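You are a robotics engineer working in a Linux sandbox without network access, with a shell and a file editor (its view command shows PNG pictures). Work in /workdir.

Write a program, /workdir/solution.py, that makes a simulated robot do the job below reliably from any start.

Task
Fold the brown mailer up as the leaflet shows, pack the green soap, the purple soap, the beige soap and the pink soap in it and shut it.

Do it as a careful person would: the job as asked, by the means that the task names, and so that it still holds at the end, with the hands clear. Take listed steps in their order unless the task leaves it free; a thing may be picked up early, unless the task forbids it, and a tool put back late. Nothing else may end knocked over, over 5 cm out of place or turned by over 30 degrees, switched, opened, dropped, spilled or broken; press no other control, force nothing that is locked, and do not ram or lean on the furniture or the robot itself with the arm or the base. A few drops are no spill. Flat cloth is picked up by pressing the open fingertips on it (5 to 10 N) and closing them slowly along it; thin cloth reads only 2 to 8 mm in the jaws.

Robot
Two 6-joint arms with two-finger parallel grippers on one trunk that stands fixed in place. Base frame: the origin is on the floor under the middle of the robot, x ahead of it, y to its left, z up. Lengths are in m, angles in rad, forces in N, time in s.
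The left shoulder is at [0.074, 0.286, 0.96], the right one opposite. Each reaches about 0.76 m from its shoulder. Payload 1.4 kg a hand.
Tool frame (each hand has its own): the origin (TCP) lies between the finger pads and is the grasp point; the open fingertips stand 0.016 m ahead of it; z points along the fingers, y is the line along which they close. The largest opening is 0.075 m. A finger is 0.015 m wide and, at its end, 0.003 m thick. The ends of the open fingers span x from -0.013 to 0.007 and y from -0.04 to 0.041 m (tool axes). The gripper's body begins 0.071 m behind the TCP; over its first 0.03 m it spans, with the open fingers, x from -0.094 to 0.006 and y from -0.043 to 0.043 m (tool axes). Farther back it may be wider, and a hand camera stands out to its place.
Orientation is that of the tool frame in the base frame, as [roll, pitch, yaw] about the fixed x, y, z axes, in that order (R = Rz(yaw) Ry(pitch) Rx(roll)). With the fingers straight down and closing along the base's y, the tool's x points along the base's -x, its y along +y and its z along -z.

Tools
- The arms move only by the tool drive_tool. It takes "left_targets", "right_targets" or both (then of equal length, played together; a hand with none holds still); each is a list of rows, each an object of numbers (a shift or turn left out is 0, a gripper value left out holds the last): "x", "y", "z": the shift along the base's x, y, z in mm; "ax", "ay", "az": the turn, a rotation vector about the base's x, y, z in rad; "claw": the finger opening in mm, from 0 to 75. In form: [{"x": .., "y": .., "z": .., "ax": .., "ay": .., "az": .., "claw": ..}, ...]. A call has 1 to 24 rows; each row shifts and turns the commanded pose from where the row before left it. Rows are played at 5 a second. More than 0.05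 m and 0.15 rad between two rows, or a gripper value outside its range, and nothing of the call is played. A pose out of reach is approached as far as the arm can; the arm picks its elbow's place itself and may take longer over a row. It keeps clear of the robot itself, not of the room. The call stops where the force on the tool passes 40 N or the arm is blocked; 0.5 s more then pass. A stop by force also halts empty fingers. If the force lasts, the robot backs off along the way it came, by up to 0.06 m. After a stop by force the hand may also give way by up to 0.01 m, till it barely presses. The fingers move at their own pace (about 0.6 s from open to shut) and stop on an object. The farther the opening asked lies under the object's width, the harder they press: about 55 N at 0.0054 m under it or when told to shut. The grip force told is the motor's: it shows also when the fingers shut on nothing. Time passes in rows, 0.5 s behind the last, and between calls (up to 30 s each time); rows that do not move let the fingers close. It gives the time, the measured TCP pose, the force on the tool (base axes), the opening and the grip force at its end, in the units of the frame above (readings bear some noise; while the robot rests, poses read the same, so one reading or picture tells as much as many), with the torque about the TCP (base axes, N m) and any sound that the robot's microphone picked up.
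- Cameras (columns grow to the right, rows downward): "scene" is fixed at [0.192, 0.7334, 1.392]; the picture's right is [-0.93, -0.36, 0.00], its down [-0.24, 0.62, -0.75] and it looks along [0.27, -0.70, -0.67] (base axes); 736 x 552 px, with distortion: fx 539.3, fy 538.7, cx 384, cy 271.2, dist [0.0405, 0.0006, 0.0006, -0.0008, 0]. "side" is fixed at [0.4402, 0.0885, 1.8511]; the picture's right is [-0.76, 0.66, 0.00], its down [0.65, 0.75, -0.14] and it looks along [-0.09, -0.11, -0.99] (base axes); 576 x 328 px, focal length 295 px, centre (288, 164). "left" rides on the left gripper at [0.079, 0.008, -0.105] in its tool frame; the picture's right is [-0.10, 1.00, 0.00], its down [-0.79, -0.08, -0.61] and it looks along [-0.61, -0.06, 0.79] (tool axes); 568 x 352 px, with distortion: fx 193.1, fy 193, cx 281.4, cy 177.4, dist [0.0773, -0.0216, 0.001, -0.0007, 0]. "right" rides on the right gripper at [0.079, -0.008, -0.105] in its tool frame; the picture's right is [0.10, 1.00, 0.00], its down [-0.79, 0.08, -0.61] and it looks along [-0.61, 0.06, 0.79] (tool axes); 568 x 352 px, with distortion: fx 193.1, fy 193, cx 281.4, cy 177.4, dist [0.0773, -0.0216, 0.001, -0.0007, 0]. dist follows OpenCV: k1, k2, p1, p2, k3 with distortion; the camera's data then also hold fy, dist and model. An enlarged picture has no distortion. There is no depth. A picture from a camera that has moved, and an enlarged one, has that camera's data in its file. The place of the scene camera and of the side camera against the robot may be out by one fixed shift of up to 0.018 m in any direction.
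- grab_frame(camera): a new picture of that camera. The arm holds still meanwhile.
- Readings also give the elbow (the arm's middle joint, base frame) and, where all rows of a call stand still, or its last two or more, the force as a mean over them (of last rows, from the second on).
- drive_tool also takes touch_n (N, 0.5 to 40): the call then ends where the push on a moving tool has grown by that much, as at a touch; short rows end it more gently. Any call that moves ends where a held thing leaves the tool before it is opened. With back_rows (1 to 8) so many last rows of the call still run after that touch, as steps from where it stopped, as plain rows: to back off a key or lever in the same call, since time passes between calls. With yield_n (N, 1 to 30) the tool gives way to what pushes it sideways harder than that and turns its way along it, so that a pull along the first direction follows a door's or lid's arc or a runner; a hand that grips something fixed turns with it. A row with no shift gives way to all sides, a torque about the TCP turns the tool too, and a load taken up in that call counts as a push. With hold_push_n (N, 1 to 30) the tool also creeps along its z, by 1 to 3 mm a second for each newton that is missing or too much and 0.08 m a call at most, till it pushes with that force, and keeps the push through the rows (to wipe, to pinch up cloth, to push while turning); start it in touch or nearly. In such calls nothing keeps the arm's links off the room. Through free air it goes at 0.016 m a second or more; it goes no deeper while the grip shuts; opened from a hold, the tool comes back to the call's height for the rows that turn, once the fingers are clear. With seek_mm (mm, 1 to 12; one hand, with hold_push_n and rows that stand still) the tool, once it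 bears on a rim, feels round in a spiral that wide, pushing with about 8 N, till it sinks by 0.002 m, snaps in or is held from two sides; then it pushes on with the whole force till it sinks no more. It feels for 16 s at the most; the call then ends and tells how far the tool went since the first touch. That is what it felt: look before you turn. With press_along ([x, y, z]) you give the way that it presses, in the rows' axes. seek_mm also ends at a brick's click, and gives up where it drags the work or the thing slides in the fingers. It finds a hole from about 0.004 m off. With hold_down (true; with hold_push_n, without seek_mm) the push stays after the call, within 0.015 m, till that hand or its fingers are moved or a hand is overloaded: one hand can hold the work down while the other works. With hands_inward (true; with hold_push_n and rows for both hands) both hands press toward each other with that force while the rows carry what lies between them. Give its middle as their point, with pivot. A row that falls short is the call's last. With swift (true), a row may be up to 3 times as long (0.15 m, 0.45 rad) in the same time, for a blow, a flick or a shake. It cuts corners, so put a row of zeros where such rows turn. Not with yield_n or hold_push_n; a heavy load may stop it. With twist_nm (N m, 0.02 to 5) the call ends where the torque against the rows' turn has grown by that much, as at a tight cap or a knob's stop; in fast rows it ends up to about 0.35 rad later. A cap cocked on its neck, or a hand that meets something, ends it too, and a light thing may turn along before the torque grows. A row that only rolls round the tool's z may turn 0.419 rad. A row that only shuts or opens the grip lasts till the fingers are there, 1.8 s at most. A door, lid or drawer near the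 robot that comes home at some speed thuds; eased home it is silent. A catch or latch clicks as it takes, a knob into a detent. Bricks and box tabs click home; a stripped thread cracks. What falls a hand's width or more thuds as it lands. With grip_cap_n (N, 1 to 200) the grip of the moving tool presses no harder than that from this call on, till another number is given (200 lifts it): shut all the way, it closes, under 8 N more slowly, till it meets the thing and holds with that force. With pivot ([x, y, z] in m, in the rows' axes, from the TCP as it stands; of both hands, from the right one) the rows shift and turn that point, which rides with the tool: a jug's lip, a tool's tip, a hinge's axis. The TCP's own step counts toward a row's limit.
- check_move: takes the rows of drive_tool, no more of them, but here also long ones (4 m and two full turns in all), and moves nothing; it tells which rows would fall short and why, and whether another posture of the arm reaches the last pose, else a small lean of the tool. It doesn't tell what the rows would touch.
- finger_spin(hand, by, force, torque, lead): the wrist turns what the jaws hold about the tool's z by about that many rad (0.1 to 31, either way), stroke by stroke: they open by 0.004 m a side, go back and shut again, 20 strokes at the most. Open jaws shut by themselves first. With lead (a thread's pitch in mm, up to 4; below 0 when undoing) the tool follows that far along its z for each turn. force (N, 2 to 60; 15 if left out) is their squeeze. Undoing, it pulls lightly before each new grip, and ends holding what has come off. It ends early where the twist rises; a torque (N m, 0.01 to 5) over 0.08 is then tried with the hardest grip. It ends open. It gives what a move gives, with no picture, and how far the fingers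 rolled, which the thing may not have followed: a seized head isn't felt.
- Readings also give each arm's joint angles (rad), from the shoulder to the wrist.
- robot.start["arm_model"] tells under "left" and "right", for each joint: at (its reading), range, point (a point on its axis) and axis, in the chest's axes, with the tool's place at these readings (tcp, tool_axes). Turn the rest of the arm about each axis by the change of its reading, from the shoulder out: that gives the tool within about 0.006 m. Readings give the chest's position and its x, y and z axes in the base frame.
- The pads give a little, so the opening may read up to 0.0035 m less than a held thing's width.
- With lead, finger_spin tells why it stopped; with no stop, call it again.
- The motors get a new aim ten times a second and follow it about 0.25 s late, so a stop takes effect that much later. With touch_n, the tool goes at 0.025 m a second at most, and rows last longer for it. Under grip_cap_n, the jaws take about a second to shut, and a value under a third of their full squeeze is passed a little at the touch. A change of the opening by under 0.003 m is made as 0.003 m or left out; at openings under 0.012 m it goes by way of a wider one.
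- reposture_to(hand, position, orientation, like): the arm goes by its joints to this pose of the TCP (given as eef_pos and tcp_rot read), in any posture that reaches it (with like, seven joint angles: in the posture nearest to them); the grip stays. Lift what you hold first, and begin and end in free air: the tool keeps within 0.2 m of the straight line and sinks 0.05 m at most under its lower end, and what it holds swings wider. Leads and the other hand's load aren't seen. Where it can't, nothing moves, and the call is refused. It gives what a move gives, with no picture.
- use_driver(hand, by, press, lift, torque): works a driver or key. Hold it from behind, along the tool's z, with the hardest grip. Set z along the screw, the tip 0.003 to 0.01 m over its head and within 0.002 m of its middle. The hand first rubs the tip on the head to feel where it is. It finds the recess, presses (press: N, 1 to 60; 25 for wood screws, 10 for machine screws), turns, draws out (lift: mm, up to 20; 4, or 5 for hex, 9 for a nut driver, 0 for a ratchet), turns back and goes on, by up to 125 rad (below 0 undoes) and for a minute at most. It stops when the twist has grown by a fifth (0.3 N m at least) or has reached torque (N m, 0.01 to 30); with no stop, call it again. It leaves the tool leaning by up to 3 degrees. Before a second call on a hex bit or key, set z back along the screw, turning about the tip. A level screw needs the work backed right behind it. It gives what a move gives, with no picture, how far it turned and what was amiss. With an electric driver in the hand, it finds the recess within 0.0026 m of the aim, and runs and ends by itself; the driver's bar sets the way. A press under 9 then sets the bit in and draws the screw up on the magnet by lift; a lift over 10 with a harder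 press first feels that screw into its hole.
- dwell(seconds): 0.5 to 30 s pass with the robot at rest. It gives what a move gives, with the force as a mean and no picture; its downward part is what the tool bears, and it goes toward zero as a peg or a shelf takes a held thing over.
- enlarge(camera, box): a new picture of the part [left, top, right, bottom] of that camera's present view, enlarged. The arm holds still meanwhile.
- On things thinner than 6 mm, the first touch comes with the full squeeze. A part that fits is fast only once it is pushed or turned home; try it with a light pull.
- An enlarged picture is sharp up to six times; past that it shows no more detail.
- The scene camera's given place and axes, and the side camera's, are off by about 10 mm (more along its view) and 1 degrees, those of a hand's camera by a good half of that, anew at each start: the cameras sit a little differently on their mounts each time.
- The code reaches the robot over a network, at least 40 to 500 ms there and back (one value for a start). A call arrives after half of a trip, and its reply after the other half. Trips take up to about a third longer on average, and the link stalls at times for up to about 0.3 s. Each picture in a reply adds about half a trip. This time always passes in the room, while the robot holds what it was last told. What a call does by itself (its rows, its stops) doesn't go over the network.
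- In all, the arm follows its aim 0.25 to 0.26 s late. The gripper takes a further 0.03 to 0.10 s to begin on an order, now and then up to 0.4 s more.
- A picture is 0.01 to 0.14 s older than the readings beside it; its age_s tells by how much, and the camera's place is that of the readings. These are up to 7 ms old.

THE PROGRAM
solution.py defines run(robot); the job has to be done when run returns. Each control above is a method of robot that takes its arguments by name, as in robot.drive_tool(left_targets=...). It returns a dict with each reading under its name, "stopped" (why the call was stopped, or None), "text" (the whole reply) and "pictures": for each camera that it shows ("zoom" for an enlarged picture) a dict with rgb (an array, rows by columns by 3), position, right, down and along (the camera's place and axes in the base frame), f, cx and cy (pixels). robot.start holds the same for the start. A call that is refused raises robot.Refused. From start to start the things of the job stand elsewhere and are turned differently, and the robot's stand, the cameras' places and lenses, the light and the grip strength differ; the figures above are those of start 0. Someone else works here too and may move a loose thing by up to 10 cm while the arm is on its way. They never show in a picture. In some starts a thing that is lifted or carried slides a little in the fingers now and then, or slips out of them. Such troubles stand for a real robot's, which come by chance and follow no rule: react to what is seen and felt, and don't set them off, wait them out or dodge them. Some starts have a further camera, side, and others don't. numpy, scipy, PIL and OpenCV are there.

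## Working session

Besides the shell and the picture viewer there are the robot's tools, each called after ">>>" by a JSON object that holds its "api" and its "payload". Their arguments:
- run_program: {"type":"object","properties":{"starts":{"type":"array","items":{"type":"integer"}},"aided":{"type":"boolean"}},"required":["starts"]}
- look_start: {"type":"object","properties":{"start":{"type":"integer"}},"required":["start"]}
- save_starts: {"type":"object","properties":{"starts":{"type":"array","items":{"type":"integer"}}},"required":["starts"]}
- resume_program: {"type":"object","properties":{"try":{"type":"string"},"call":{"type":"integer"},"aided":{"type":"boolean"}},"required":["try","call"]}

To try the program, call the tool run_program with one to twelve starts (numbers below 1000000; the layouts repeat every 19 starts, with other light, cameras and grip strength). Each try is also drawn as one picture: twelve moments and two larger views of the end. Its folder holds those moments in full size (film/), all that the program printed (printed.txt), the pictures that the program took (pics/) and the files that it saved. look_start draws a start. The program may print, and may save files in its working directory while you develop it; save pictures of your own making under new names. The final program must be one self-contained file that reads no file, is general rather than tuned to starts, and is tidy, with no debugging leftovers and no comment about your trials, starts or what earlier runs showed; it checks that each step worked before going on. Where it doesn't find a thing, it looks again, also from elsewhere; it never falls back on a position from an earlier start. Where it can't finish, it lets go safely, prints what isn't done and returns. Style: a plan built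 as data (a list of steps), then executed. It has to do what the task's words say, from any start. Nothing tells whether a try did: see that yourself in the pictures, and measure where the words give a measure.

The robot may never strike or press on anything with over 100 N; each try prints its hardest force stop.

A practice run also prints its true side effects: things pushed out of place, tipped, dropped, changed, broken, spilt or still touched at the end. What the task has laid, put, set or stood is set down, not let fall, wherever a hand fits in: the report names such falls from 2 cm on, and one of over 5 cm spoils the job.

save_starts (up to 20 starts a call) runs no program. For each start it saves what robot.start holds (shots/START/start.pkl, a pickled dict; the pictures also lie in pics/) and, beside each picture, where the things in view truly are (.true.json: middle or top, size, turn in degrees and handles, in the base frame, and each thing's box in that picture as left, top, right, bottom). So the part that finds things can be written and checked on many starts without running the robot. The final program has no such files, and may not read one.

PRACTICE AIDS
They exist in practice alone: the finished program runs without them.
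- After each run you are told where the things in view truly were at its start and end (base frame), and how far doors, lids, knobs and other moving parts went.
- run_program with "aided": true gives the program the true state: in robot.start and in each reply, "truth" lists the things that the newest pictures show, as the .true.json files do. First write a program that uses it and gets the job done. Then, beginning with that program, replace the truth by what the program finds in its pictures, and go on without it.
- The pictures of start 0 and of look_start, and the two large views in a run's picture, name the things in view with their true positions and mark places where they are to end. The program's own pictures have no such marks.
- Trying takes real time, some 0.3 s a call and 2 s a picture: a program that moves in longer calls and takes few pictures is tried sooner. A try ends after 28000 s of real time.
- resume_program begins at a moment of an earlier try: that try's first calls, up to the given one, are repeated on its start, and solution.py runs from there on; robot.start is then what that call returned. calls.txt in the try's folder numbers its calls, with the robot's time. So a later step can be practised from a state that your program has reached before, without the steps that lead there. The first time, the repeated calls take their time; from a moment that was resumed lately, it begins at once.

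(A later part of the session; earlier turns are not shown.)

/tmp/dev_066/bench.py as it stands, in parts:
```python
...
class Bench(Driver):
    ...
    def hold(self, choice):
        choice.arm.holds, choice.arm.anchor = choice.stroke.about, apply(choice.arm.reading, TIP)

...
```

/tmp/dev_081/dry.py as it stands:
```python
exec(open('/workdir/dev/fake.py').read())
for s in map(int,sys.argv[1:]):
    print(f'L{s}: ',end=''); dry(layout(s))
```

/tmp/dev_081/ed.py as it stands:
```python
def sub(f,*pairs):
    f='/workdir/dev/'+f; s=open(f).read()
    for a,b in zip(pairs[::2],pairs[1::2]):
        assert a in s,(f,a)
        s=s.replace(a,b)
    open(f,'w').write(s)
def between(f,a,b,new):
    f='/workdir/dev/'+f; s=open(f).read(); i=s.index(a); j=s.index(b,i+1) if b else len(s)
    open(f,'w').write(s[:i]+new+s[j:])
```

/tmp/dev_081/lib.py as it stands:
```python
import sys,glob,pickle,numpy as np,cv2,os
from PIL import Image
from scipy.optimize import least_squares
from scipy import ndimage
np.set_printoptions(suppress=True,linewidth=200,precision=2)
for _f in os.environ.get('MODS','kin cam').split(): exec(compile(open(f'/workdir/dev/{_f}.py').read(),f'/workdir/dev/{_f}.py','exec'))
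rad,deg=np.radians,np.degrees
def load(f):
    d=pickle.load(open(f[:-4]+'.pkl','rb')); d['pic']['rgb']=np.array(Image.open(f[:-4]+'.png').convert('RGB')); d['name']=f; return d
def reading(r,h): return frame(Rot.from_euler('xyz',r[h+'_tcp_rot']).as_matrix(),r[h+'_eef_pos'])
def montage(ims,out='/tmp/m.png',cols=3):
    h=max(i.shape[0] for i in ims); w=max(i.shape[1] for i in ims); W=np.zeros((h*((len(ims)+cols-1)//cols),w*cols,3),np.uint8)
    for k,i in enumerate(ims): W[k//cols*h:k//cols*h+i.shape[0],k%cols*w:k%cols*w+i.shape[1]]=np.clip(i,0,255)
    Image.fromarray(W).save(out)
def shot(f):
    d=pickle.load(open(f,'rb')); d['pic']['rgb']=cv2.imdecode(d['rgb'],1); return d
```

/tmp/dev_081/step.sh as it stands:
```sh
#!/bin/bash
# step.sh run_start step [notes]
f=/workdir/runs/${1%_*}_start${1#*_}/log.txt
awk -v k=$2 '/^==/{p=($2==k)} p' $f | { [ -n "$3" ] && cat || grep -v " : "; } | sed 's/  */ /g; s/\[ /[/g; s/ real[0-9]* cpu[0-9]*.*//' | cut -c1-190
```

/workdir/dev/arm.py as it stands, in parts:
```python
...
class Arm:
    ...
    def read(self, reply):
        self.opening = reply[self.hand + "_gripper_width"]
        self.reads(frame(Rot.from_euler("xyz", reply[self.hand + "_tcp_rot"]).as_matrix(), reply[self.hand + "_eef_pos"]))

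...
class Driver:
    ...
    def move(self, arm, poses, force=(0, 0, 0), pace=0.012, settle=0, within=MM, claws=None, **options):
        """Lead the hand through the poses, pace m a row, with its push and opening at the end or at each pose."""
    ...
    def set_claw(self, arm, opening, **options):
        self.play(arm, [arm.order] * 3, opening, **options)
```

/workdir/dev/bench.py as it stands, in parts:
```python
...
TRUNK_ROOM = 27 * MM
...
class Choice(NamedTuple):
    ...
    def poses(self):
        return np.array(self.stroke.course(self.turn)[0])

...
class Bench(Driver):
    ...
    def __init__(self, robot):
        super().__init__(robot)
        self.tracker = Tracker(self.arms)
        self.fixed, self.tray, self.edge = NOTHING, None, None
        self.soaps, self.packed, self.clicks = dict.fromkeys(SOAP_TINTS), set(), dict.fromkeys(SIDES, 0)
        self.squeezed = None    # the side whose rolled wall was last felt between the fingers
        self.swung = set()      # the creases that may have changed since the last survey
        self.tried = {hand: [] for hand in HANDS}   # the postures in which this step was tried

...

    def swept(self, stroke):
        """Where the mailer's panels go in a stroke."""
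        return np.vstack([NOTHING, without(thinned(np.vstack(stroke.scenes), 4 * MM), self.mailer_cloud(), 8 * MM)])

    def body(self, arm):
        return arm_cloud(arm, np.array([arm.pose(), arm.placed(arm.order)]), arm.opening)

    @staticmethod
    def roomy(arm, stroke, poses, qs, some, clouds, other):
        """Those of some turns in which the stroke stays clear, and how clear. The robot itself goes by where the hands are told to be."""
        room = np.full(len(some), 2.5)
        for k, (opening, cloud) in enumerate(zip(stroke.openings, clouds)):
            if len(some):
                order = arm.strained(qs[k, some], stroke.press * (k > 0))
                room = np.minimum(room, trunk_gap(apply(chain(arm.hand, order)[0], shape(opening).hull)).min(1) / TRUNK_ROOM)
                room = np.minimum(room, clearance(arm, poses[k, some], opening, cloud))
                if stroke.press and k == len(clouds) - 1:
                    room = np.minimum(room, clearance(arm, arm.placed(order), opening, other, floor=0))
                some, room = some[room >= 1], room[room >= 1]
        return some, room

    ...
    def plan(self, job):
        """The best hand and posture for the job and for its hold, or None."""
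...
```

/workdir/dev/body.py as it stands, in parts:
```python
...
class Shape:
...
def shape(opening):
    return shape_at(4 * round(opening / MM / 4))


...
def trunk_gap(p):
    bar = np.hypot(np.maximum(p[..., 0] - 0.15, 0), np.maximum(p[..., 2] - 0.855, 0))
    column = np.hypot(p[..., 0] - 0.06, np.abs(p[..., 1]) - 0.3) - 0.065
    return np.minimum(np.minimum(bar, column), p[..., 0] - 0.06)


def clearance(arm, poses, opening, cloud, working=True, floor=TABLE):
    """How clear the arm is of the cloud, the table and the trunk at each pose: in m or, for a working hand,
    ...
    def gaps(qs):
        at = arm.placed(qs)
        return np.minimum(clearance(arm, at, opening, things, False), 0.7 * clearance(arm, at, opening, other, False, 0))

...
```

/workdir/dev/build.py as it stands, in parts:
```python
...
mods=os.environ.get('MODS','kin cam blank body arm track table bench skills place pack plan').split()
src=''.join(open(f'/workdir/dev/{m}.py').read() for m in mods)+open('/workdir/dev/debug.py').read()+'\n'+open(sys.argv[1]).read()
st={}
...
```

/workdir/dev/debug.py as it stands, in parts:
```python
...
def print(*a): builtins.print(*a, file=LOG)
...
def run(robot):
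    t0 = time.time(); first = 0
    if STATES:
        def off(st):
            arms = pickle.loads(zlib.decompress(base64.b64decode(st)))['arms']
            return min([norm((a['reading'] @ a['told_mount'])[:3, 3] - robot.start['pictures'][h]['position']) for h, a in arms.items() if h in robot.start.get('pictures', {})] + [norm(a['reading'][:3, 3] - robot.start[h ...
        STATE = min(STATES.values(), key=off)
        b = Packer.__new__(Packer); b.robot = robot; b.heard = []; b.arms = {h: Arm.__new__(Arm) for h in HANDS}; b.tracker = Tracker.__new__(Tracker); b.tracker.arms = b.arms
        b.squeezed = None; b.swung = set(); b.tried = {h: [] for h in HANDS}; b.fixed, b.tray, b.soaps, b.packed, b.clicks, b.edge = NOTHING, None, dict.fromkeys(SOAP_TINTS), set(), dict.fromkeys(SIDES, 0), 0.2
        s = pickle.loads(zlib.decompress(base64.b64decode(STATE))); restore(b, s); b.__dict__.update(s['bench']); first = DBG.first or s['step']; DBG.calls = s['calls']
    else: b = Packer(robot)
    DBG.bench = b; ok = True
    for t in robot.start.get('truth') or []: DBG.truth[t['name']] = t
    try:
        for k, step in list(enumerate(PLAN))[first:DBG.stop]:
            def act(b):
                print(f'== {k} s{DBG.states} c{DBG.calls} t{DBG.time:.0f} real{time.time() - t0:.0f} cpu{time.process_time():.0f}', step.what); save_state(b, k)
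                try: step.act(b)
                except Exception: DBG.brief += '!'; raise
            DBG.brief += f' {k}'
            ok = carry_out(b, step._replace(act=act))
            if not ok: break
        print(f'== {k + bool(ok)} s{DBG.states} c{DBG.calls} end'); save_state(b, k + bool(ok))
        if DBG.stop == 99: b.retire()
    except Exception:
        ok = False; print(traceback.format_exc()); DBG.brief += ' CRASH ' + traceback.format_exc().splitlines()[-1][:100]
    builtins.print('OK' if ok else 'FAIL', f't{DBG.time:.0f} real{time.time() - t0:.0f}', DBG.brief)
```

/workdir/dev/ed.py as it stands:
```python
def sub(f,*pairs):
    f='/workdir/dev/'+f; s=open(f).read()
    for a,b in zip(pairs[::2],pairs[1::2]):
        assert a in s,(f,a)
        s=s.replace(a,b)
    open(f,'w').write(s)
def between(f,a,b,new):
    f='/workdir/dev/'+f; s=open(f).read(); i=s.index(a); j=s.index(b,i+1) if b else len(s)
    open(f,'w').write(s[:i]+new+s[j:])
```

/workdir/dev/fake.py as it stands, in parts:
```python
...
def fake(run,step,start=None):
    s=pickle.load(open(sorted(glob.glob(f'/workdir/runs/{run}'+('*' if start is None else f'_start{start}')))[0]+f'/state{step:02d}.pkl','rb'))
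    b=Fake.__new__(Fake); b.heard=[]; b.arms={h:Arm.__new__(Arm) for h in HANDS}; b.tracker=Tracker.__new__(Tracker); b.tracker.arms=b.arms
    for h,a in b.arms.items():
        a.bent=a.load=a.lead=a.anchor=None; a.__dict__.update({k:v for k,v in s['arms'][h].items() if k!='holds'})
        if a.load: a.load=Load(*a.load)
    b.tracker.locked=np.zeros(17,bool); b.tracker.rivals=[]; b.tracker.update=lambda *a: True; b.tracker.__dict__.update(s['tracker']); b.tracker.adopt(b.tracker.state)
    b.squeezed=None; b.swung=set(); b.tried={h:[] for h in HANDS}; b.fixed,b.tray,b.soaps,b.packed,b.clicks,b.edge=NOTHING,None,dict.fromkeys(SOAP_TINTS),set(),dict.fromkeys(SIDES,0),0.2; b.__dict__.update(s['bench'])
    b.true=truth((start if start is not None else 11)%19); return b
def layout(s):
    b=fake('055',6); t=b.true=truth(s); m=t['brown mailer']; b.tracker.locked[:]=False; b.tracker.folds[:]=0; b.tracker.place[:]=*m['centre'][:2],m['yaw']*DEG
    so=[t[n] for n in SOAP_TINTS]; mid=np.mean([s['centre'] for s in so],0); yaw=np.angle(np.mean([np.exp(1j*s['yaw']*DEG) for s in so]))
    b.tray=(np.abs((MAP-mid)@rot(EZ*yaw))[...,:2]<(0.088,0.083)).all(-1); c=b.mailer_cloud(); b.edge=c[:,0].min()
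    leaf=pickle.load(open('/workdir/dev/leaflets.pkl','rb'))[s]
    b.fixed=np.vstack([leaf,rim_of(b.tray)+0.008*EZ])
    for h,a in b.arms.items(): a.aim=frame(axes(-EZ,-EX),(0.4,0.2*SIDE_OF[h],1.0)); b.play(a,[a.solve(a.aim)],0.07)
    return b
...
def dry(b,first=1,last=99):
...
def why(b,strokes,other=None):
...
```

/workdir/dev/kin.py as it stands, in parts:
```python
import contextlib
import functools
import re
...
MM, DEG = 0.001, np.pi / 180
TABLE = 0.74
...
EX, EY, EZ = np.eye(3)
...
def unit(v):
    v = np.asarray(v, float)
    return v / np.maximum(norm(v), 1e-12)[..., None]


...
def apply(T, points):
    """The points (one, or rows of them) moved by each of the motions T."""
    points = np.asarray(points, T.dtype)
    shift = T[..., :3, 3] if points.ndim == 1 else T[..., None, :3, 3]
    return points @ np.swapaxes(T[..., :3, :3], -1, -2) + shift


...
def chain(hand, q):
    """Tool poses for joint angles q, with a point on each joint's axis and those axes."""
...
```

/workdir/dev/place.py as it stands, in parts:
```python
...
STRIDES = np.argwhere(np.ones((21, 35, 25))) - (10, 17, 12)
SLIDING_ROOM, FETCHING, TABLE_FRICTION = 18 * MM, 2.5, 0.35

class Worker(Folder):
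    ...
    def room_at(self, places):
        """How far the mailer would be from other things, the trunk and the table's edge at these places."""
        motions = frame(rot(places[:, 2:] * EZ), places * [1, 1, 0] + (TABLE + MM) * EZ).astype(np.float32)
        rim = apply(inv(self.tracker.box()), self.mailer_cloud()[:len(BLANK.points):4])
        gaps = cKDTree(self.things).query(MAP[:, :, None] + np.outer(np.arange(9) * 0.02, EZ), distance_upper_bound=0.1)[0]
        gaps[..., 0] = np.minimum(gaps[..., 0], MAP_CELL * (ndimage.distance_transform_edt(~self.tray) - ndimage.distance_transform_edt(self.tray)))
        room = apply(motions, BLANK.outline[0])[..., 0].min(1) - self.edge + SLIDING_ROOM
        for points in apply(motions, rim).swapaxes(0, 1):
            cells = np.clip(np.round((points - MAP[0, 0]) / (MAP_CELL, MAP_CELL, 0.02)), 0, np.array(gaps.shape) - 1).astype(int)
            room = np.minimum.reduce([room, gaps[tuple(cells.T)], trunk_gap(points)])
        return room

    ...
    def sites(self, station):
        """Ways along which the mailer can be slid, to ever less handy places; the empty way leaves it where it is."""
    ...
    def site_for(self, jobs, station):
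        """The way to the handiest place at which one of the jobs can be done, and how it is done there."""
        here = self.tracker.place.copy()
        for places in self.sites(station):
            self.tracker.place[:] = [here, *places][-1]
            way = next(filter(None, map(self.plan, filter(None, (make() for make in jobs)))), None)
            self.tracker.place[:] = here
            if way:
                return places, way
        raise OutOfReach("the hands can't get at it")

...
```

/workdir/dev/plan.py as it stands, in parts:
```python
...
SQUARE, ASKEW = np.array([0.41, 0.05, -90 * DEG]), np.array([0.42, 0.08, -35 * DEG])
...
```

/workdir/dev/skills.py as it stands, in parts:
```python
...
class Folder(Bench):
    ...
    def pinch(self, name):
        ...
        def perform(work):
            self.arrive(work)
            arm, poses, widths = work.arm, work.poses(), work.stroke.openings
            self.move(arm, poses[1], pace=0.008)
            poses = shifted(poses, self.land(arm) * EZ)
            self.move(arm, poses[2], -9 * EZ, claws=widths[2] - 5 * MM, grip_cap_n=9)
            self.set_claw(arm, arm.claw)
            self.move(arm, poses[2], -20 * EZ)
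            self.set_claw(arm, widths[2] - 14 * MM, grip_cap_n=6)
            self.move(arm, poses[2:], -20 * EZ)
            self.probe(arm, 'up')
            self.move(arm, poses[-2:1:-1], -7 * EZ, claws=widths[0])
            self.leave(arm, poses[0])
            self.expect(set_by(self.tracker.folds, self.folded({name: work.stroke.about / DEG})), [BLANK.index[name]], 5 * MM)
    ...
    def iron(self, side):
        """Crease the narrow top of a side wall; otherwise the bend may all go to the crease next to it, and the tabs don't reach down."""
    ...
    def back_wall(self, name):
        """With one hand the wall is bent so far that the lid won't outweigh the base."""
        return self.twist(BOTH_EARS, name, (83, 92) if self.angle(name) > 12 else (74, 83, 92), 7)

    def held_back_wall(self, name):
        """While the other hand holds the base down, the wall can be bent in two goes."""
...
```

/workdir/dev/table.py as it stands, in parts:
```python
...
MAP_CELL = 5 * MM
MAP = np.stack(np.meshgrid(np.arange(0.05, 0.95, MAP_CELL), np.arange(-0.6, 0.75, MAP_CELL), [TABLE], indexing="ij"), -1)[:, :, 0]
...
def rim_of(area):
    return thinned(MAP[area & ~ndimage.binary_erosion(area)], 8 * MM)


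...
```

>>> {"api": "resume_program", "payload": {"try": "082_start23", "call": 43}}

```text
start 23: the program ran to its end; ended at 233 s after 110 calls; force stops 0; side effects: none; picture: runs/084_start23/film.png
truly, at the start (base frame, m): brown mailer middle [0.323, 0.184, 0.741], turned -104.0 degrees; green soap middle [0.467, -0.165, 0.754], turned 115.0 degrees; brown mailer inside top [0.327, 0.183, 0.742], turned -104.0 degrees; purple soap middle [0.428, -0.097, 0.754], turned 118.0 degrees; beige soap middle [0.404, -0.201, 0.754], turned 121.0 degrees; pink soap middle [0.365, -0.133, 0.754], turned 124.0 degrees; brown mailer right outer wall middle [0.296, 0.074, 0.741], turned to -0.0 degrees (shut 90.0, open 0.0); brown mailer right front ear middle [0.218, 0.098, 0.741], turned to -0.0 degrees (shut 90.0, open 0.0); brown mailer right wall top middle [0.289, 0.046, 0.741], turned to 0.0 degrees (shut 90.0, open 0.0); brown mailer right inner wall middle [0.282, 0.018, 0.741], turned to 0.0 degrees (shut 90.0, open 0.0); brown mailer front wall middle [0.243, 0.204, 0.741], turned to 0.0 degrees (shut 90.0, open 0.0); brown mailer right back ear middle [0.376, 0.059, 0.741], turned to 0.0 degrees (shut 90.0, open 0.0); brown mailer back wall middle [0.403, 0.164, 0.741], turned to -0.0 degrees (shut 90.0, open 0.0); brown mailer right lid wing middle [0.461, 0.051, 0.741], turned to 0.0 degrees (shut 90.0, open 0.0); brown mailer left front ear middle [0.27, 0.309, 0.741], turned to -0.0 degrees (shut 90.0, open 0.0); brown mailer left outer wall middle [0.35, 0.294, 0.741], turned to -0.0 degrees (shut 90.0, open 0.0)
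truly, at the end (base frame, m): brown mailer middle [0.341, 0.184, 0.741], turned -108.0 degrees; green soap middle [0.467, -0.165, 0.754], turned 115.0 degrees; brown mailer inside top [0.345, 0.183, 0.743], turned -108.0 degrees; purple soap middle [0.428, -0.097, 0.754], turned 118.0 degrees; beige soap middle [0.404, -0.201, 0.754], turned 121.0 degrees; pink soap middle [0.365, -0.133, 0.754], turned 124.0 degrees; brown mailer left wall top middle [0.385, 0.32, 0.741], turned to -0.0 degrees (shut 90.0, open 0.0); brown mailer left outer wall middle [0.376, 0.292, 0.741], turned to 0.1 degrees (shut 90.0, open 0.0); brown mailer left inner wall middle [0.394, 0.347, 0.741], turned to -0.0 degrees (shut 90.0, open 0.0); brown mailer left front ear middle [0.299, 0.312, 0.749], turned to 0.0 degrees (shut 90.0, open 0.0); brown mailer right back ear middle [0.384, 0.055, 0.741], turned to 0.0 degrees (shut 90.0, open 0.0); brown mailer right outer wall middle [0.306, 0.076, 0.741], turned to 0.3 degrees (shut 90.0, open 0.0); brown mailer left back ear middle [0.452, 0.262, 0.741], turned to 0.0 degrees (shut 90.0, open 0.0); brown mailer right wall top middle [0.297, 0.048, 0.742], turned to 0.0 degrees (shut 90.0, open 0.0); brown mailer back wall middle [0.419, 0.158, 0.741], turned to 0.0 degrees (shut 90.0, open 0.0); brown mailer right lid wing middle [0.468, 0.041, 0.741], turned to 0.0 degrees (shut 90.0, open 0.0)
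truly, parts that move: brown mailer right outer wall turns from 90 (shut) to 0 (open) degrees: -0 at the start, -0 to 0.3 on the way, 0.3 at the end; brown mailer right front ear turns from 90 (shut) to 0 (open) degrees: -0 at the start, -0 to -0 on the way, -0 at the end; brown mailer right wall top turns from 90 (shut) to 0 (open) degrees: 0 at the start, 0 to 0 on the way, 0 at the end; brown mailer right inner wall turns from 90 (shut) to 0 (open) degrees: 0 at the start, 0 to 0 on the way, 0 at the end; brown mailer front wall turns from 90 (shut) to 0 (open) degrees: 0 at the start, 0 to 45.1 on the way, 18.4 at the end; brown mailer right back ear turns from 90 (shut) to 0 (open) degrees: 0 at the start, 0 to 0 on the way, 0 at the end; brown mailer back wall turns from 90 (shut) to 0 (open) degrees: -0 at the start, -0 to -0 on the way, 0 at the end; brown mailer right lid wing turns from 90 (shut) to 0 (open) degrees: 0 at the start, 0 to 0 on the way, 0 at the end
FAIL t232 real307  1<<<<<<
```

```bash
cd /workdir; d=$(ls -d runs/* | tail -1); echo $d; grep -v "^==\|look\|survey\|locals" $d/log.txt | sed 's/  */ /g; s/\[ /[/g' | cut -c1-130
```

```text
runs/084_start23
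VAR {'cap': 8, 'bias': 3, 'pace': 0.004}
 c53 . squeezed tilt-1.3 tip[-56.3 -77.3 0.6] w63.6 g6 F[5 6 -28]
 c55 . up2 tilt8.9 tip[-56.3 -76.9 6. ] w61.2 g12 F[3 2 -26]
VAR {'cap': 4, 'bias': 3, 'pace': 0.004}
 c70 . squeezed tilt-1.3 tip[-57.1 -77. 0.7] w63.2 g6 F[2 5 -24]
 c72 . up2 tilt8.8 tip[-56.3 -76.3 6.2] w62.8 g4 F[2 2 -25]
VAR {'cap': 8, 'bias': 3, 'pace': 0.012}
 c87 . squeezed tilt-1.8 tip[-58.3 -76.4 0.5] w60.5 g9 F[4 6 -25]
 c89 . up2 tilt7.7 tip[-60.4 -69.4 4.4] w51.9 g0 F[1 2 -23]
VAR {'cap': 6, 'bias': 0, 'pace': 0.004}
 c105 . squeezed tilt-1.3 tip[-55.4 -78.5 0.5] w58.9 g8 F[-2 2 -20]
 c107 . up2 tilt8.7 tip[-55.9 -77.9 5.6] w58.1 g6 F[2 -1 -25]
VAR {'cap': 6, 'bias': 5, 'pace': 0.004}
 c123 . squeezed tilt-1.5 tip[-56.6 -77.1 0.3] w63.2 g5 F[4 8 -26]
 c125 . up2 tilt6.3 tip[-62.5 -65.5 4.1] w53.4 g0 F[3 4 -25]
VAR {'cap': 8, 'bias': 3, 'pace': 0.004, 'full': 1}
 c140 . squeezed tilt-1.5 tip[-56.2 -78.5 -0.1] w59.3 g11 F[0 4 -23]
 c142 . up2 tilt9.1 tip[-56.1 -78. 5.3] w58.9 g10 F[2 2 -25]
 c144 . up tilt19.5 tip[-55.9 -75.8 10.9] w58.1 g5 F[1 1 -23]
 c146 . up tilt30.6 tip[-56. -73.8 15.8] w55.0 g6 F[1 1 -22]
 c148 . up tilt41.1 tip[-56.3 -70.9 19.6] w51.5 g4 F[0 2 -20]
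```

```bash
cd /workdir; cat > /tmp/p.py <<'E'
exec(open('/workdir/dev/ed.py').read())
sub('skills.py','''            self.move(arm, poses[2], -20 * EZ)
            self.set_claw(arm, widths[2] - 14 * MM, grip_cap_n=6)
            self.move(arm, poses[2:], -20 * EZ)
''','''            push = 1.5 * unit((poses[-1] - poses[2])[:3, 3] * [1, 1, 0]) - 20 * EZ
            self.move(arm, poses[2], push)
            self.set_claw(arm, widths[2] - 14 * MM, grip_cap_n=7)
            self.move(arm, poses[2:], push, pace=0.0035)
''')
E
python3 /tmp/p.py; cat > /tmp/f3.py <<'E'
exec(open('/workdir/dev/fake.py').read())
b=fake('082',14,20); print(b.tracker.place*[100,100,1/DEG],b.tracker.folds/DEG)
j=b.iron('right'); why(b,j.strokes); why(b,j.hold.strokes)
for k,pl in enumerate(b.sites(SQUARE+(0,0,8*DEG))):
    print(np.round(([b.tracker.place,*pl][-1])*[100,100,1/DEG]).astype(int),end='')
E
python3 /tmp/f3.py 2>&1 | cut -c1-900
```

```text
[ 39.6   6.  -90. ] [ 0.  86.4 36.7 -1.7 -1.5 87.6 84.1 54.   0.9 15.4  0.  85.1 83.9 57.9  0.   0.   0. ]
[0. 0.] n77 | l reach1 +trunk1 clear40 best3.8 both0 [5.  5.  5.  5.  5.  4.6 2.4 1. ] | r reach32 +trunk32 clear40 best3.8 both4 [5.  5.  5.  4.6 2.8 1.8 1.5 1.5]
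[0. 0.] n77 | l reach1 +trunk1 clear33 best3.4 both1 [5.  5.  5.  5.  5.  4.3 2.4 1.3] | r reach29 +trunk29 clear33 best3.4 both0 [5.  5.  5.  4.8 3.5 2.2 1.5 0.9]
[0. 0.] n77 | l reach1 +trunk1 clear26 best2.7 both1 [4.8 5.  5.  5.  5.  3.9 2.  1. ] | r reach29 +trunk29 clear26 best2.7 both0 [5.  5.  4.6 2.3 0.  0.  0.  0. ]
[0. 0.] n46 | l reach9 +trunk9 clear0 best0.6 both0 [5.  0.9 0.9 0.6] | r reach0 +trunk0 clear0 best0.6 both0
[0. 0.] n46 | l reach9 +trunk9 clear0 best0.8 both0 [5.  0.9 0.9 0.8] | r reach0 +trunk0 clear0 best0.8 both0
[0. 0.] n46 | l reach9 +trunk9 clear0 best0.8 both0 [5.  1.2 1.2 0.8] | r reach0 +trunk0 clear0 best0.8 both0
[ 40   6 -90][ 42   6 -70][ 44   6 -90][ 38   6 -70][ 42  10 -80][ 36   6 -90][ 46   6 -70][ 38  10 -80][  42   10 -100][  38   10 -100][ 40   6 -50][ 40  10 -60][ 46  10 -80][ 44   6 -50][ 44  10 -60][  46   10 -100][ 34   6 -70][  40    8 -120][ 36   6 -50][ 36  10 -60][ 34  10 -80][ 40  14 -90][ 34   2 -60][ 32   6 -90][  44   10 -120][  34   10 -100][ 40  14 -70][  36    8 -120][ 44  14 -80][ 48   6 -50][ 48  10 -60][ 32   2 -80][  44   14 -100][  40   12 -120][ 40  10 -40][ 36  14 -90][ 44  10 -40][ 44  14 -60][  32    6 -110][ 40   6 -30]
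```

```bash
cd /workdir; cat > /tmp/p.py <<'E'
exec(open('/workdir/dev/ed.py').read())
sub('bench.py','''    @staticmethod
    def roomy(arm, stroke,''','''    def roomy(self, arm, stroke,''',
'''                room = np.minimum(room, trunk_gap(apply(chain(arm.hand, order)[0], shape(opening).hull)).min(1) / TRUNK_ROOM)
                room = np.minimum(room, clearance(arm, poses[k, some], opening, cloud))
''','''                room = np.minimum(room, trunk_gap(apply(chain(arm.hand, order)[0], shape(opening).hull)).min(1) / TRUNK_ROOM)
                room = np.minimum(room, clearance(arm, poses[k, some], opening, cloud) / self.caution)
''',
'''        self.tried = {hand''','''        self.caution = 1        # the share of their usual margins that the hands keep from things
        self.tried = {hand''')
sub('place.py','''        for places in self.sites(station):
            self.tracker.place[:] = [here, *places][-1]''','''        for self.caution, places in itertools.product(CAUTIONS, self.sites(station)):
            self.tracker.place[:] = [here, *places][-1]''',
'SLIDING_ROOM, FETCHING,','CAUTIONS = (1, 0.5)\nSLIDING_ROOM, FETCHING,')
sub('fake.py','b.squeezed=None;','b.caution=1; b.squeezed=None;')
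sub('debug.py','b.squeezed = None;','b.caution = 1; b.squeezed = None;')
E
python3 /tmp/p.py; head -22 dev/kin.py; sed -n 80,144p dev/body.py; sed -i 's/^import functools$/import functools\nimport itertools/' dev/kin.py;  cat > /tmp/f3.py <<'E'
exec(open('/workdir/dev/fake.py').read())
b=fake('082',14,20); dry(b,10,14)
b=layout(11); dry(b,1,6)
j=b.back_wall('back wall'); why(b,j.strokes[:6]); print(b.tracker.folds/DEG)
E
python3 /tmp/f3.py 2>&1 | cut -c1-900
```

```text
import contextlib
import functools
import re
from typing import Callable, NamedTuple

import cv2
import numpy as np
from scipy import ndimage
from scipy.optimize import least_squares
from scipy.sparse.csgraph import dijkstra
from scipy.spatial import ConvexHull, cKDTree
from scipy.spatial.transform import Rotation as Rot

MM, DEG = 0.001, np.pi / 180
TABLE = 0.74
HANDS = ("left", "right")
OTHER = {"left": "right", "right": "left"}
EX, EY, EZ = np.eye(3)
NOTHING = np.array([[0, 0, -9.0]])


class Trouble(Exception):
    links = np.hstack([cKDTree(cloud).query(balls, distance_upper_bound=0.1)[0] - LINK_RADII, trunk_gap(balls[:, -3:]) - 0.038])
    least = np.minimum(least, links.min(1) / margin)
    for i in range(0, len(poses), 64):
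        some = poses[i:i + 64]
        middle = some[:, :3, 3].mean(0)
        near = cloud[norm(cloud - middle) < 0.27 + norm(some[:, :3, 3] - middle).max()]
        cells = hand.cells(apply(inv(some).astype(np.float32), near))
        least[i:i + 64] = np.minimum(least[i:i + 64], grid[cells[..., 0], cells[..., 1], cells[..., 2]].min(1, initial=5))
    return least


def arm_cloud(arm, poses, openings):
    """Points on the arm's skin at these poses."""
    balls = link_balls(arm.hand, arm.solve(poses))[..., None, :] + LINK_RADII[:, None, None] * unit(BALL)
    hands = [apply(pose, shape(opening).skin) for pose, opening in zip(poses, np.broadcast_to(openings, len(poses)))]
    return thinned(np.vstack([*hands, balls.reshape(-1, 3)]), 10 * MM)


def route(arm, goal, opening, things, other):
    """Poses that take the hand to the goal through free air, found on ever denser, lazily checked road maps."""
    def between(a, b):
        return np.linspace(a, b, 2 + int(norm((a - b) * reach) / 0.012))

    def free(qs):
        """Whether each posture is clear; near the way's ends, not much less clear than those will do."""
        allowed = (0.8 * at_ends - MM + 0.08 * norm((qs[:, None] - ends) * reach)).min(1)
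        return gaps(qs) >= np.minimum(allowed, margin)

    def gaps(qs):
        at = arm.placed(qs)
        return np.minimum(clearance(arm, at, opening, things, False), 0.7 * clearance(arm, at, opening, other, False, 0))

    def scattered(count):
        shares = np.clip(random.uniform(-1, 2, (count, 1)) + random.normal(0, 0.2, (count, 6)), 0, 1)
        far = random.uniform(0.1, 1.5, (count, 1))
        poses = arm.placed(ends[0] + shares * (ends[1] - ends[0]) + random.normal(0, 0.12, (count, 6)) * far * (0, 0, 0, 1, 1, 1))
        return shifted(poses, far * (random.normal(0, 0.06, (count, 3)) + 0.07 * EZ - 0.03 * poses[:, :3, 2]))

    reach, random = np.array([0.45, 0.45, 0.4, 0.26, 0.19, 0.11]), np.random.default_rng(0)
    nodes = ends = np.array([arm.solve(arm.aim), arm.solve(goal)])
    at_ends = gaps(ends)
    exits = np.vstack([shifted(backed(arm.placed(ends), back), up * EZ) for back in (0, 0.04, 0.09) for up in (0, 0.05, 0.12) if back or up])
    for count, longest, margin in ((0, 9, 0.022), (200, 9, 0.022), (500, 0.35, 0.02), (900, 0.24, 0.016), (0, 9, 0.012), (1500, 0.18, 0.012)):
        qs = arm.solve(scattered(count) if count else exits)
        qs = qs[leeway(qs) > 0.05]
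        nodes = np.vstack([nodes if count else ends, qs[free(qs)]])
        tree = cKDTree(nodes * reach)
        cost = tree.sparse_distance_matrix(tree, longest, output_type="coo_matrix").tocsr()
        cost.data += 0.03
        clear = {}
        for _ in range(max(60, count // 3)):
            far, came = dijkstra(cost, indices=1, return_predecessors=True)
            if far[0] > 50:
                break
            way = [0]
            while way[-1] != 1:
                way.append(came[way[-1]])
            for a, b in zip(way, way[1:]):
                if (a, b) not in clear:
                    clear[a, b] = clear[b, a] = free(between(nodes[a], nodes[b])).all()
                if not clear[a, b]:
                    cost[a, b] = cost[b, a] = 100
            if all(clear[leg] for leg in zip(way, way[1:])):
                return list(arm.placed(np.vstack([between(nodes[a], nodes[b])[1:] for a, b in zip(way, way[1:])])))
    raise Trouble(f"no free way for the {arm.hand} hand")
10s (26s) 11s (26s) 12S 13S ok
1PB 2 3c(39,5,-99)Pb 4PB 5 !{'again', "the hands can't get at it"} FAILED folding the back wall [ 39.3   5.4 -99. ]
[0. 0.] n46 | l reach0 +trunk0 clear7 best4.3 both0 | r reach0 +trunk0 clear7 best4.3 both0
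[0. 0.] n46 | l reach0 +trunk0 clear8 best4.5 both0 | r reach0 +trunk0 clear8 best4.5 both0
[0. 0.] n46 | l reach0 +trunk0 clear7 best4.1 both0 | r reach0 +trunk0 clear7 best4.1 both0
[0. 0.] n46 | l reach0 +trunk0 clear8 best4.3 both0 | r reach0 +trunk0 clear8 best3.9 both0
[0. 0.] n46 | l reach0 +trunk0 clear8 best4.5 both0 | r reach0 +trunk0 clear8 best4.1 both0
[0. 0.] n46 | l reach0 +trunk0 clear8 best4.1 both0 | r reach0 +trunk0 clear8 best3.7 both0
[ 0.  88.4  0.   0.   0.  86.5  0.   0.   0.   0.   0.  86.5  0.   0.   0.   0.   0. ]
```

```bash
cd /workdir; cat > /tmp/f3.py <<'E'
exec(open('/workdir/dev/fake.py').read())
b=layout(11); dry(b,1,5); print(MAP[b.tray].mean(0), b.fixed[:-len(rim_of(b.tray))].mean(0), b.edge)
here=b.tracker.place.copy()
print(' '.join(str(tuple(np.round(([b.tracker.place,*pl][-1])*[100,100,1/DEG]).astype(int).tolist())).replace(' ','') for pl in b.sites(SQUARE)))
j=b.held_back_wall('back wall'); why(b,j.strokes[:6]); why(b,j.hold.strokes)
for yaw in (-100,-90,-80,-70,-50,-30):
  o=f'{yaw}: '
  for x in (0.36,0.40,0.44):
    for y in (0.05,0.09,0.13):
      b.tracker.place[:]=x,y,yaw*DEG
      o+=('T' if b.plan(b.back_wall('back wall')) else '-')+('H' if b.plan(b.held_back_wall('back wall')) else '-')+f'{b.room_at(b.tracker.place[None])[0]*1000:3.0f} '
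    o+='| '
  print(o)
E
python3 /tmp/f3.py 2>&1 | cut -c1-700
```

```text
1PB 2 3c(39,5,-99)Pb 4PB ok
[ 0.4 -0.3  0.7] [0.7 0.  0.9] 0.2378334217173771
(39,5,-99)
[0. 0.] n46 | l reach0 +trunk0 clear11 best5.0 both0 | r reach0 +trunk0 clear11 best5.0 both0
[0. 0.] n46 | l reach0 +trunk0 clear11 best5.0 both0 | r reach0 +trunk0 clear11 best5.0 both0
[0. 0.] n46 | l reach0 +trunk0 clear10 best4.5 both0 | r reach0 +trunk0 clear10 best4.5 both0
[0. 0.] n46 | l reach0 +trunk0 clear12 best5.0 both0 | r reach0 +trunk0 clear12 best4.4 both0
[0. 0.] n46 | l reach0 +trunk0 clear11 best5.0 both0 | r reach0 +trunk0 clear11 best4.4 both0
[0. 0.] n46 | l reach0 +trunk0 clear11 best4.6 both0 | r reach0 +trunk0 clear11 best4.0 both0
[0. 0.] n74 | l reach42 +trunk42 clear46 best5.0 both24 [5. 5.] | r reach22 +trunk22 clear46 best5.0 both21 [5. 5.]
[0. 0.] n74 | l reach52 +trunk52 clear47 best5.0 both36 [5. 5.] | r reach18 +trunk18 clear47 best5.0 both12 [5. 5.]
[0. 0.] n74 | l reach36 +trunk36 clear54 best5.0 both23 [5. 5.] | r reach23 +trunk23 clear54 best5.0 both21 [5. 5.]
[0. 0.] n74 | l reach55 +trunk55 clear56 best5.0 both47 [5. 5.] | r reach16 +trunk16 clear56 best5.0 both10 [5. 5.]
-100: -H -5 -H  2 -H  7 | --  2 --  6 --  4 | --  4 --  3 --  3 | 
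-90: -H -5 -H  1 -H  5 | -H  2 -H  1 -H  1 | --  1 --  2 --  1 | 
-80: -H  2 -H  2 -H  7 | -H  2 -H  1 -H  2 | --  2 --  1 -H  4 | 
-70: -H  5 -H 10 -H 16 | TH  4 TH  1 TH  5 | -H  2 -H  2 -H  4 | 
-50: -H 40 -H 41 -H 41 | TH  1 TH  6 TH 11 | TH  2 TH  2 TH  3 | 
-30: TH 20 TH 20 TH 20 | T- 26 T- 31 T- 37 | T-  4 T-  5 T-  3 | 
```

```bash
cd /workdir; cat dev/table.py | sed -n 1,75p; python3 - <<'E'
import pickle,numpy as np,glob
np.set_printoptions(precision=2,suppress=True)
L=pickle.load(open('/workdir/dev/leaflets.pkl','rb'))
for s in range(19): l=L[s]; print(s,len(l),l.min(0),l.max(0))
E
```

```text
# ---------------------------------------------------------------- finding the things on the table

MAP_CELL = 5 * MM
MAP = np.stack(np.meshgrid(np.arange(0.05, 0.95, MAP_CELL), np.arange(-0.6, 0.75, MAP_CELL), [TABLE], indexing="ij"), -1)[:, :, 0]
LEAFLET_REACH, LEAFLET_LEAN = 0.21, 0.45
SOAP = np.array([52, 40, 20]) * MM
SOAP_BAND, ON_TRAY = 28 * MM, TABLE + 14 * MM
WHITE, TRAY_TINT = np.array([-0.37, 0]), np.array([-0.07, 0.12])
SOAP_TINTS = {"green soap": (0.18, 0.38), "purple soap": (-0.25, -0.29), "beige soap": (0.25, 0), "pink soap": (0.37, -0.27)}
PALENESS = (0.45, 0.2)
ANYWHERE, NEARBY = np.array([[16, 16, 0, 0, 0, 900], [8, 8, 3, 0, 0, 100]]) * 1e-3


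def box_skin(size, pitch):
    """Points on a box's faces, and the faces' normals there."""
    ticks = [(np.arange(count) + 0.5) / count - 0.5 for count in np.round(size / pitch).astype(int)]
    faces = [(np.stack(np.meshgrid(*ticks[:i], [side / 2], *ticks[i + 1:]), -1).reshape(-1, 3) * size, side * np.eye(3)[i])
             for i in range(3) for side in (1, -1)]
    return np.vstack([points for points, _ in faces]), np.vstack([normal + 0 * points for points, normal in faces])


SOAP_SKIN, SOAP_NORMALS = box_skin(SOAP, 4 * MM)


def from_above(sight, image):
    """A picture as it would lie on the table, and which cells of that map are in view."""
    uv = sight.view.project(MAP.reshape(-1, 3), sight.camera()).reshape(*MAP.shape[:2], 2)
    return sample(image, uv), sample(sight.hidden, uv) < 0.1


def largest(mask):
    """The cells of the convex hull round the mask's largest patch."""
    count, patches, stats, _ = cv2.connectedComponentsWithStats(cv2.morphologyEx(mask.astype(np.uint8), cv2.MORPH_OPEN, np.ones((2, 2))))
    hull = np.zeros(mask.shape, np.uint8)
    if count > 1:
        cells = np.argwhere(patches == 1 + stats[1:, cv2.CC_STAT_AREA].argmax())
        cv2.fillConvexPoly(hull, cv2.convexHull(np.int32(cells[:, ::-1])), 1)
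    return hull > 0


def rim_of(area):
    return thinned(MAP[area & ~ndimage.binary_erosion(area)], 8 * MM)


def best_cover(gain, inside, yaws):
    """The most gain on the map that a shape, told by the points inside it, can cover, and its x, y and yaw there."""
    around = np.stack(np.meshgrid(*[np.arange(-56, 57) * MAP_CELL] * 2, [0], indexing="ij"), -1)[:, :, 0]
    found = []
    for yaw in yaws:
        covered = cv2.filter2D(np.float32(gain), -1, np.float32(inside(around @ rot(EZ * yaw))), borderType=cv2.BORDER_CONSTANT)
        found.append((covered.max(), *MAP.reshape(-1, 3)[covered.argmax(), :2], yaw))
    return max(found)


def find_blank(sight):
    card, seen = from_above(sight, sight.card)
    return best_cover((2 * card - 1) * seen, lambda points: BLANK.panel_at(points) >= 0, np.arange(-270, 90, 4) * DEG)


def find_leaflet(sights, edge):
    """Points on the leaning leaflet, from the straight line at which the table turns white."""
    gain = 0
    for light, seen in (from_above(sight, np.log(sight.view.rgb + 8)) for sight in sights):
        rise = (np.roll(light, -1, 0) - np.roll(light, 1, 0)).min(-1)
        gain += np.clip(rise, 0, 0.2) * ndimage.binary_erosion(seen) * (np.abs(MAP[..., 0] - edge - 0.42) < 0.13)
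    _, *foot = best_cover(gain, lambda points: (np.abs(points[..., :2]) < (5 * MM, LEAFLET_REACH)).all(-1), np.arange(-36, 37, 2) * DEG)
    along = np.arange(-LEAFLET_REACH - 0.05, LEAFLET_REACH + 0.05, 0.01)
    return apply(on_table(*foot), [(LEAFLET_LEAN * up, y, up) for up in np.arange(0, 0.3, 0.012) for y in along])


def find_tray(sights):
    views = [from_above(sight, coloured(sight, TRAY_TINT)) for sight in sights]
    return largest(np.any([(green > 0.6) & seen for green, seen in views], 0))
0 1300 [ 0.64 -0.22  0.74] [0.79 0.29 1.03]
1 1300 [ 0.59 -0.13  0.74] [0.82 0.39 1.03]
2 1300 [ 0.61 -0.19  0.74] [0.75 0.32 1.03]
3 1300 [ 0.68 -0.08  0.74] [0.9  0.44 1.03]
4 1300 [ 0.54 -0.18  0.74] [0.8  0.35 1.03]
5 1300 [ 0.65 -0.18  0.74] [0.9  0.35 1.03]
6 1300 [ 0.66 -0.03  0.74] [0.89 0.5  1.03]
7 1300 [ 0.59 -0.03  0.74] [0.73 0.48 1.03]
8 1300 [ 0.68 -0.2   0.74] [0.88 0.32 1.03]
9 1300 [ 0.69 -0.08  0.74] [0.84 0.43 1.03]
10 1300 [ 0.68 -0.01  0.74] [0.84 0.51 1.03]
11 1300 [ 0.58 -0.26  0.74] [0.78 0.26 1.03]
12 1300 [ 0.66 -0.27  0.74] [0.8  0.24 1.03]
13 1300 [ 0.76 -0.01  0.74] [0.92 0.5  1.03]
14 1300 [ 0.52 -0.01  0.74] [0.79 0.52 1.03]
15 1300 [ 0.75 -0.11  0.74] [0.9  0.4  1.03]
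16 1300 [ 0.63 -0.11  0.74] [0.88 0.42 1.03]
17 1300 [ 0.69 -0.12  0.74] [0.92 0.41 1.03]
18 1300 [ 0.72 -0.03  0.74] [0.89 0.49 1.03]
```

View /workdir/shots/11/pics/000_scene.png

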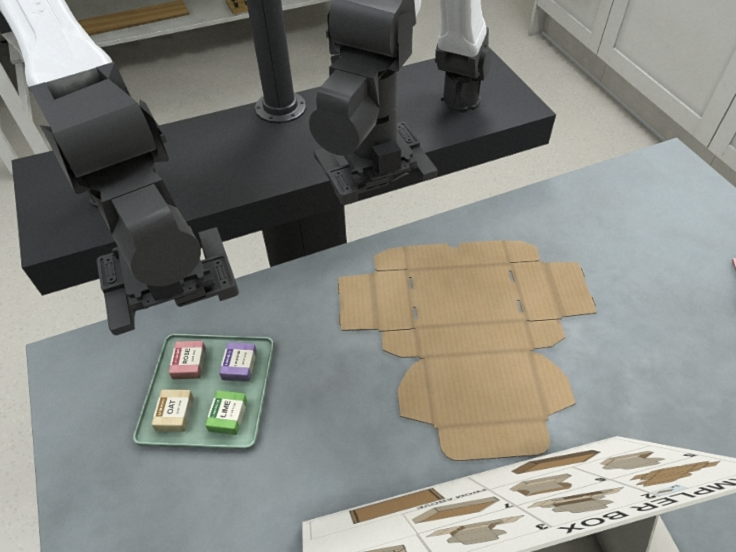

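```bash
cd /workdir; cat > /tmp/p.py <<'E'
exec(open('/workdir/dev/ed.py').read())
sub('place.py','''        gaps[..., 0] = np.minimum(gaps[..., 0], MAP_CELL * (ndimage.distance_transform_edt(~self.tray) - ndimage.distance_transform_edt(self.tray)))
''','''        covered = self.tray | (cKDTree(self.fixed[self.fixed[:, 2] > TABLE + 0.01, :2]).query(MAP[..., :2])[0] < 6 * MM)
        gaps[..., 0] = np.minimum(gaps[..., 0], MAP_CELL * (ndimage.distance_transform_edt(~covered) - ndimage.distance_transform_edt(covered)))
''')
E
python3 /tmp/p.py; python3 dev/dry.py 11; dev/step.sh 082_22 2 | tail -3; for k in 3 4 5 6 7 8; do dev/step.sh 082_22 $k | grep -v "look"; done | cut -c1-150 | head -70
```

```text
L11: 1PB 2 3Pb 4PB 5H 6c(41,7,-89)b 7B 8b 9B 10s 11s 12S 13S 14c(41,7,-49)t 15t 16t 17t 18C(41,5,-89)b 19B 20t 21C(41,7,-39)S 22t ok
== 3 s4 c110 t185
 c110 pinch at[478 262 -111] l s2.4 z[0 3 -10] x[0 -10 -3] 
 c125 . up tip[97. 78.9 20.8] w54.4 g7 F[-3 -2 -16] rbe=-0(48)
 c133 survey 0.89 d1.1 rbe=20(20)
== 3 s5 c133 t234
 c133 bend at[477 261 -111] r s3.3 z[-5 2 -8] x[1 10 2] | hold l s2.9 z[0 3 -10] x[0 -10 -3]
 c153 . set miss[1. 0.3 1.2] tip[131.1 75.2 6. ] w0.0 g38 F[2 -1 0]
 c166 . bent holder[-0. 0. -0.] tip[55.8 72.9 22.3] w0.0 g38 F[2 -1 -1] rbe=86(145)
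 c178 survey 0.89 d2.8 rbe=90(87)
== 4 s6 c178 t306
 c178 pinch at[477 261 -111] l s2.0 z[0 3 -10] x[0 -10 -3] 
 c192 . up tip[-96.3 82. 34. ] w52.2 g6 F[2 -1 -17] lbe=-0(45)
 c199 survey 0.89 d7.1 lbe=18(18) M(472,262,0,-113,0)
== 4 s7 c199 t350
 c199 carry at[480 262 -113] l s3.1 z[1 0 -10] x[10 0 1] 
 c213 . carried miss[-1.5 -2.7 -0.2] tip[22.8 -78.9 28.3] w1.6 g52 F[-2 0 7] M(432,224,5,-113,1)
 c220 survey 0.88 d5.8 fw=88(89) M(433,223,0,-113,0)
 c220 bend at[444 221 -113] l s2.1 z[4 4 -8] x[-3 -8 -5] | hold r s1.4 z[-7 2 -7] x[7 -2 -7]
 c237 . set miss[3.2 -5.4 1.4] tip[-134.5 81.4 4.4] w0.0 g40 F[2 0 -1]
 c250 . bent holder[0.4 -0.1 0. ] tip[-54. 77.9 19.2] w0.0 g39 F[0 1 0] lbe=86(150)
 c263 survey 0.91 d5.5 lbe=89(87)
== 5 s8 c263 t454
 c263 carry at[442 219 -112] l s2.9 z[0 0 -10] x[-10 0 0] 
 c275 . carried miss[2.1 -3.2 -1.1] tip[95.8 45.9 27.8] w1.9 g53 F[2 -1 -4] M(454,180,0,-43,0)
 c283 survey 0.87 d2.5
 c283 twist at[463 178 -43] l s-0.4 z[0 -3 -10] x[0 -10 3] 
 c296 . twisted tip[-79.2 45.3 38.4] w1.6 g53 F[1 4 -11] bw=74(73) rfe=4(-19) lbe=89(95) M(449,176,2,-49,1)
 c305 survey 0.91 d5.1 bw=36(36) rbe=87 lbe=89(88) lfe=-22 M(460,179,0,-44,0)
== 5 s9 c305 t539
 c305 twist at[469 178 -44] l s2.9 z[0 0 -10] x[0 -10 0] 
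 c319 . twisted tip[-84.1 26.2 31.5] w1.6 g53 F[0 5 -12] bw=92(92)
 c327 survey 0.88 d5.2 bw=48(48)
== 6 s10 c327 t580
 c327 carry at[473 179 -43] l s3.0 z[0 0 -10] x[-10 0 0] 
 c339 . carried miss[0.2 0.7 -0.7] tip[-35.2 -18.6 28.2] w1.9 g53 F[-1 1 -5] M(502,183,0,-52,0)
 c347 survey 0.84 d0.4
 c351 survey 0.83 d1.6
 c351 bend at[512 182 -53] r s2.1 z[0 6 -8] x[-9 -3 -2] | hold l s1.5 z[7 0 -7] x[-7 0 -7]
 c368 . set miss[-0.5 0.6 0.9] tip[119.5 -62.3 33.6] w0.0 g41 F[-1 2 -3] rfe=4(-1)
 c381 . bent holder[0.2 0.5 0. ] tip[63.7 -24.3 35.3] w0.0 g40 F[-2 2 -5] rfe=84(154)
 c395 survey 0.83 d0.1 fw=90(85) rfe=84(44)
 c399 survey 0.85 d3.1 fw=86(85) bw=46(45)
== 7 s11 c399 t709
 c399 carry at[511 181 -53] l s2.5 z[-1 1 -10] x[-10 0 1] 
 c412 . carried miss[-2. -0.1 -2.3] tip[-110.8 -77.8 26.6] w1.9 g52 F[2 -2 2] bw=46(40) M(439,203,0,-133,0)
 c420 survey 0.89 d1.2 bw=41(40)
 c420 bend at[449 201 -133] l s3.9 z[1 1 -10] x[10 0 1] | hold r s1.6 z[-6 0 -8] x[8 0 -6]
 c435 . set miss[0.6 0.7 0.7] tip[-113.6 -82.7 31.8] w0.0 g41 F[0 1 -2]
 c449 . bent holder[0.3 -0.3 0. ] tip[-63.8 -28.9 28.9] w0.0 g41 F[0 1 3] lfe=84(140)
 c462 survey 0.90 d0.6 lfe=82(79)
== 8 s12 c462 t822
 c462 bend at[448 202 -133] r s1.8 z[-6 -6 -5] x[-7 7 0] | hold l s3.1 z[1 0 -10] x[10 0 1]
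 c480 . set miss[6.1 7. 10.3] tip[164.3 -27.2 24.2] w0.0 g41 F[-4 0 -1] M(437,208,0,-134,0)
 c491 survey 0.91 d6.3
== 8 s13 c491 t874
 c491 bend at[448 207 -134] r s1.0 z[-6 -6 -5] x[-7 7 0] | hold l s3.1 z[2 0 -10] x[10 0 2]
 c511 . set miss[0.8 -3.7 -6.6] tip[177.9 -22.9 6.1] w0.0 g41 F[-4 0 -1] row=2(3) rwtT=1(10) riw=0(9) M(439,216,0,-134,0)
 c527 survey 0.69 d0.3 row=51 riw=0(4) M(447,226,0,-133,0)
 c532 survey 0.93 d21.1 rfe=84(62) row=2(0) rwtT=38(66) riw=32(4)
== 8 s14 c532 t945
 c532 bend at[456 224 -133] r s3.0 z[-5 -5 -7] x[-7 7 0] | hold l s2.6 z[-1 0 -10] x[10 0 -1]
 c554 . set miss[-2. -2.2 -3.5] tip[130. -43.2 4.7] w0.0 g41 F[-2 0 -3] rwtT=39(26)
 c565 survey 0.92 d4.9 rwtT=15
== 8 s15 c565 t1007
 c565 bend at[459 228 -133] r s2.7 z[-8 -3 -5] x[-4 9 0] | hold l s2.4 z[4 0 -9] x[9 0 4]
 c587 . set miss[4.1 2.5 -1.9] tip[114.9 -26.3 11.1] w0.0 g41 F[-13 -2 -8] rwtT=16(27)
 c598 survey 0.91 d8.0 M(448,233,2,-132,1)
== 8 s16 c598 t1063
 c598 bend at[460 233 -131] r s2.1 z[-8 -3 -5] x[-4 9 0] | hold l s2.0 z[2 0 -10] x[10 0 2]
 c618 . set miss[1.9 2.3 -1.1] tip[116.5 -27.3 12.3] w0.0 g41 F[-14 -2 -9] rwtT=17(29)
```

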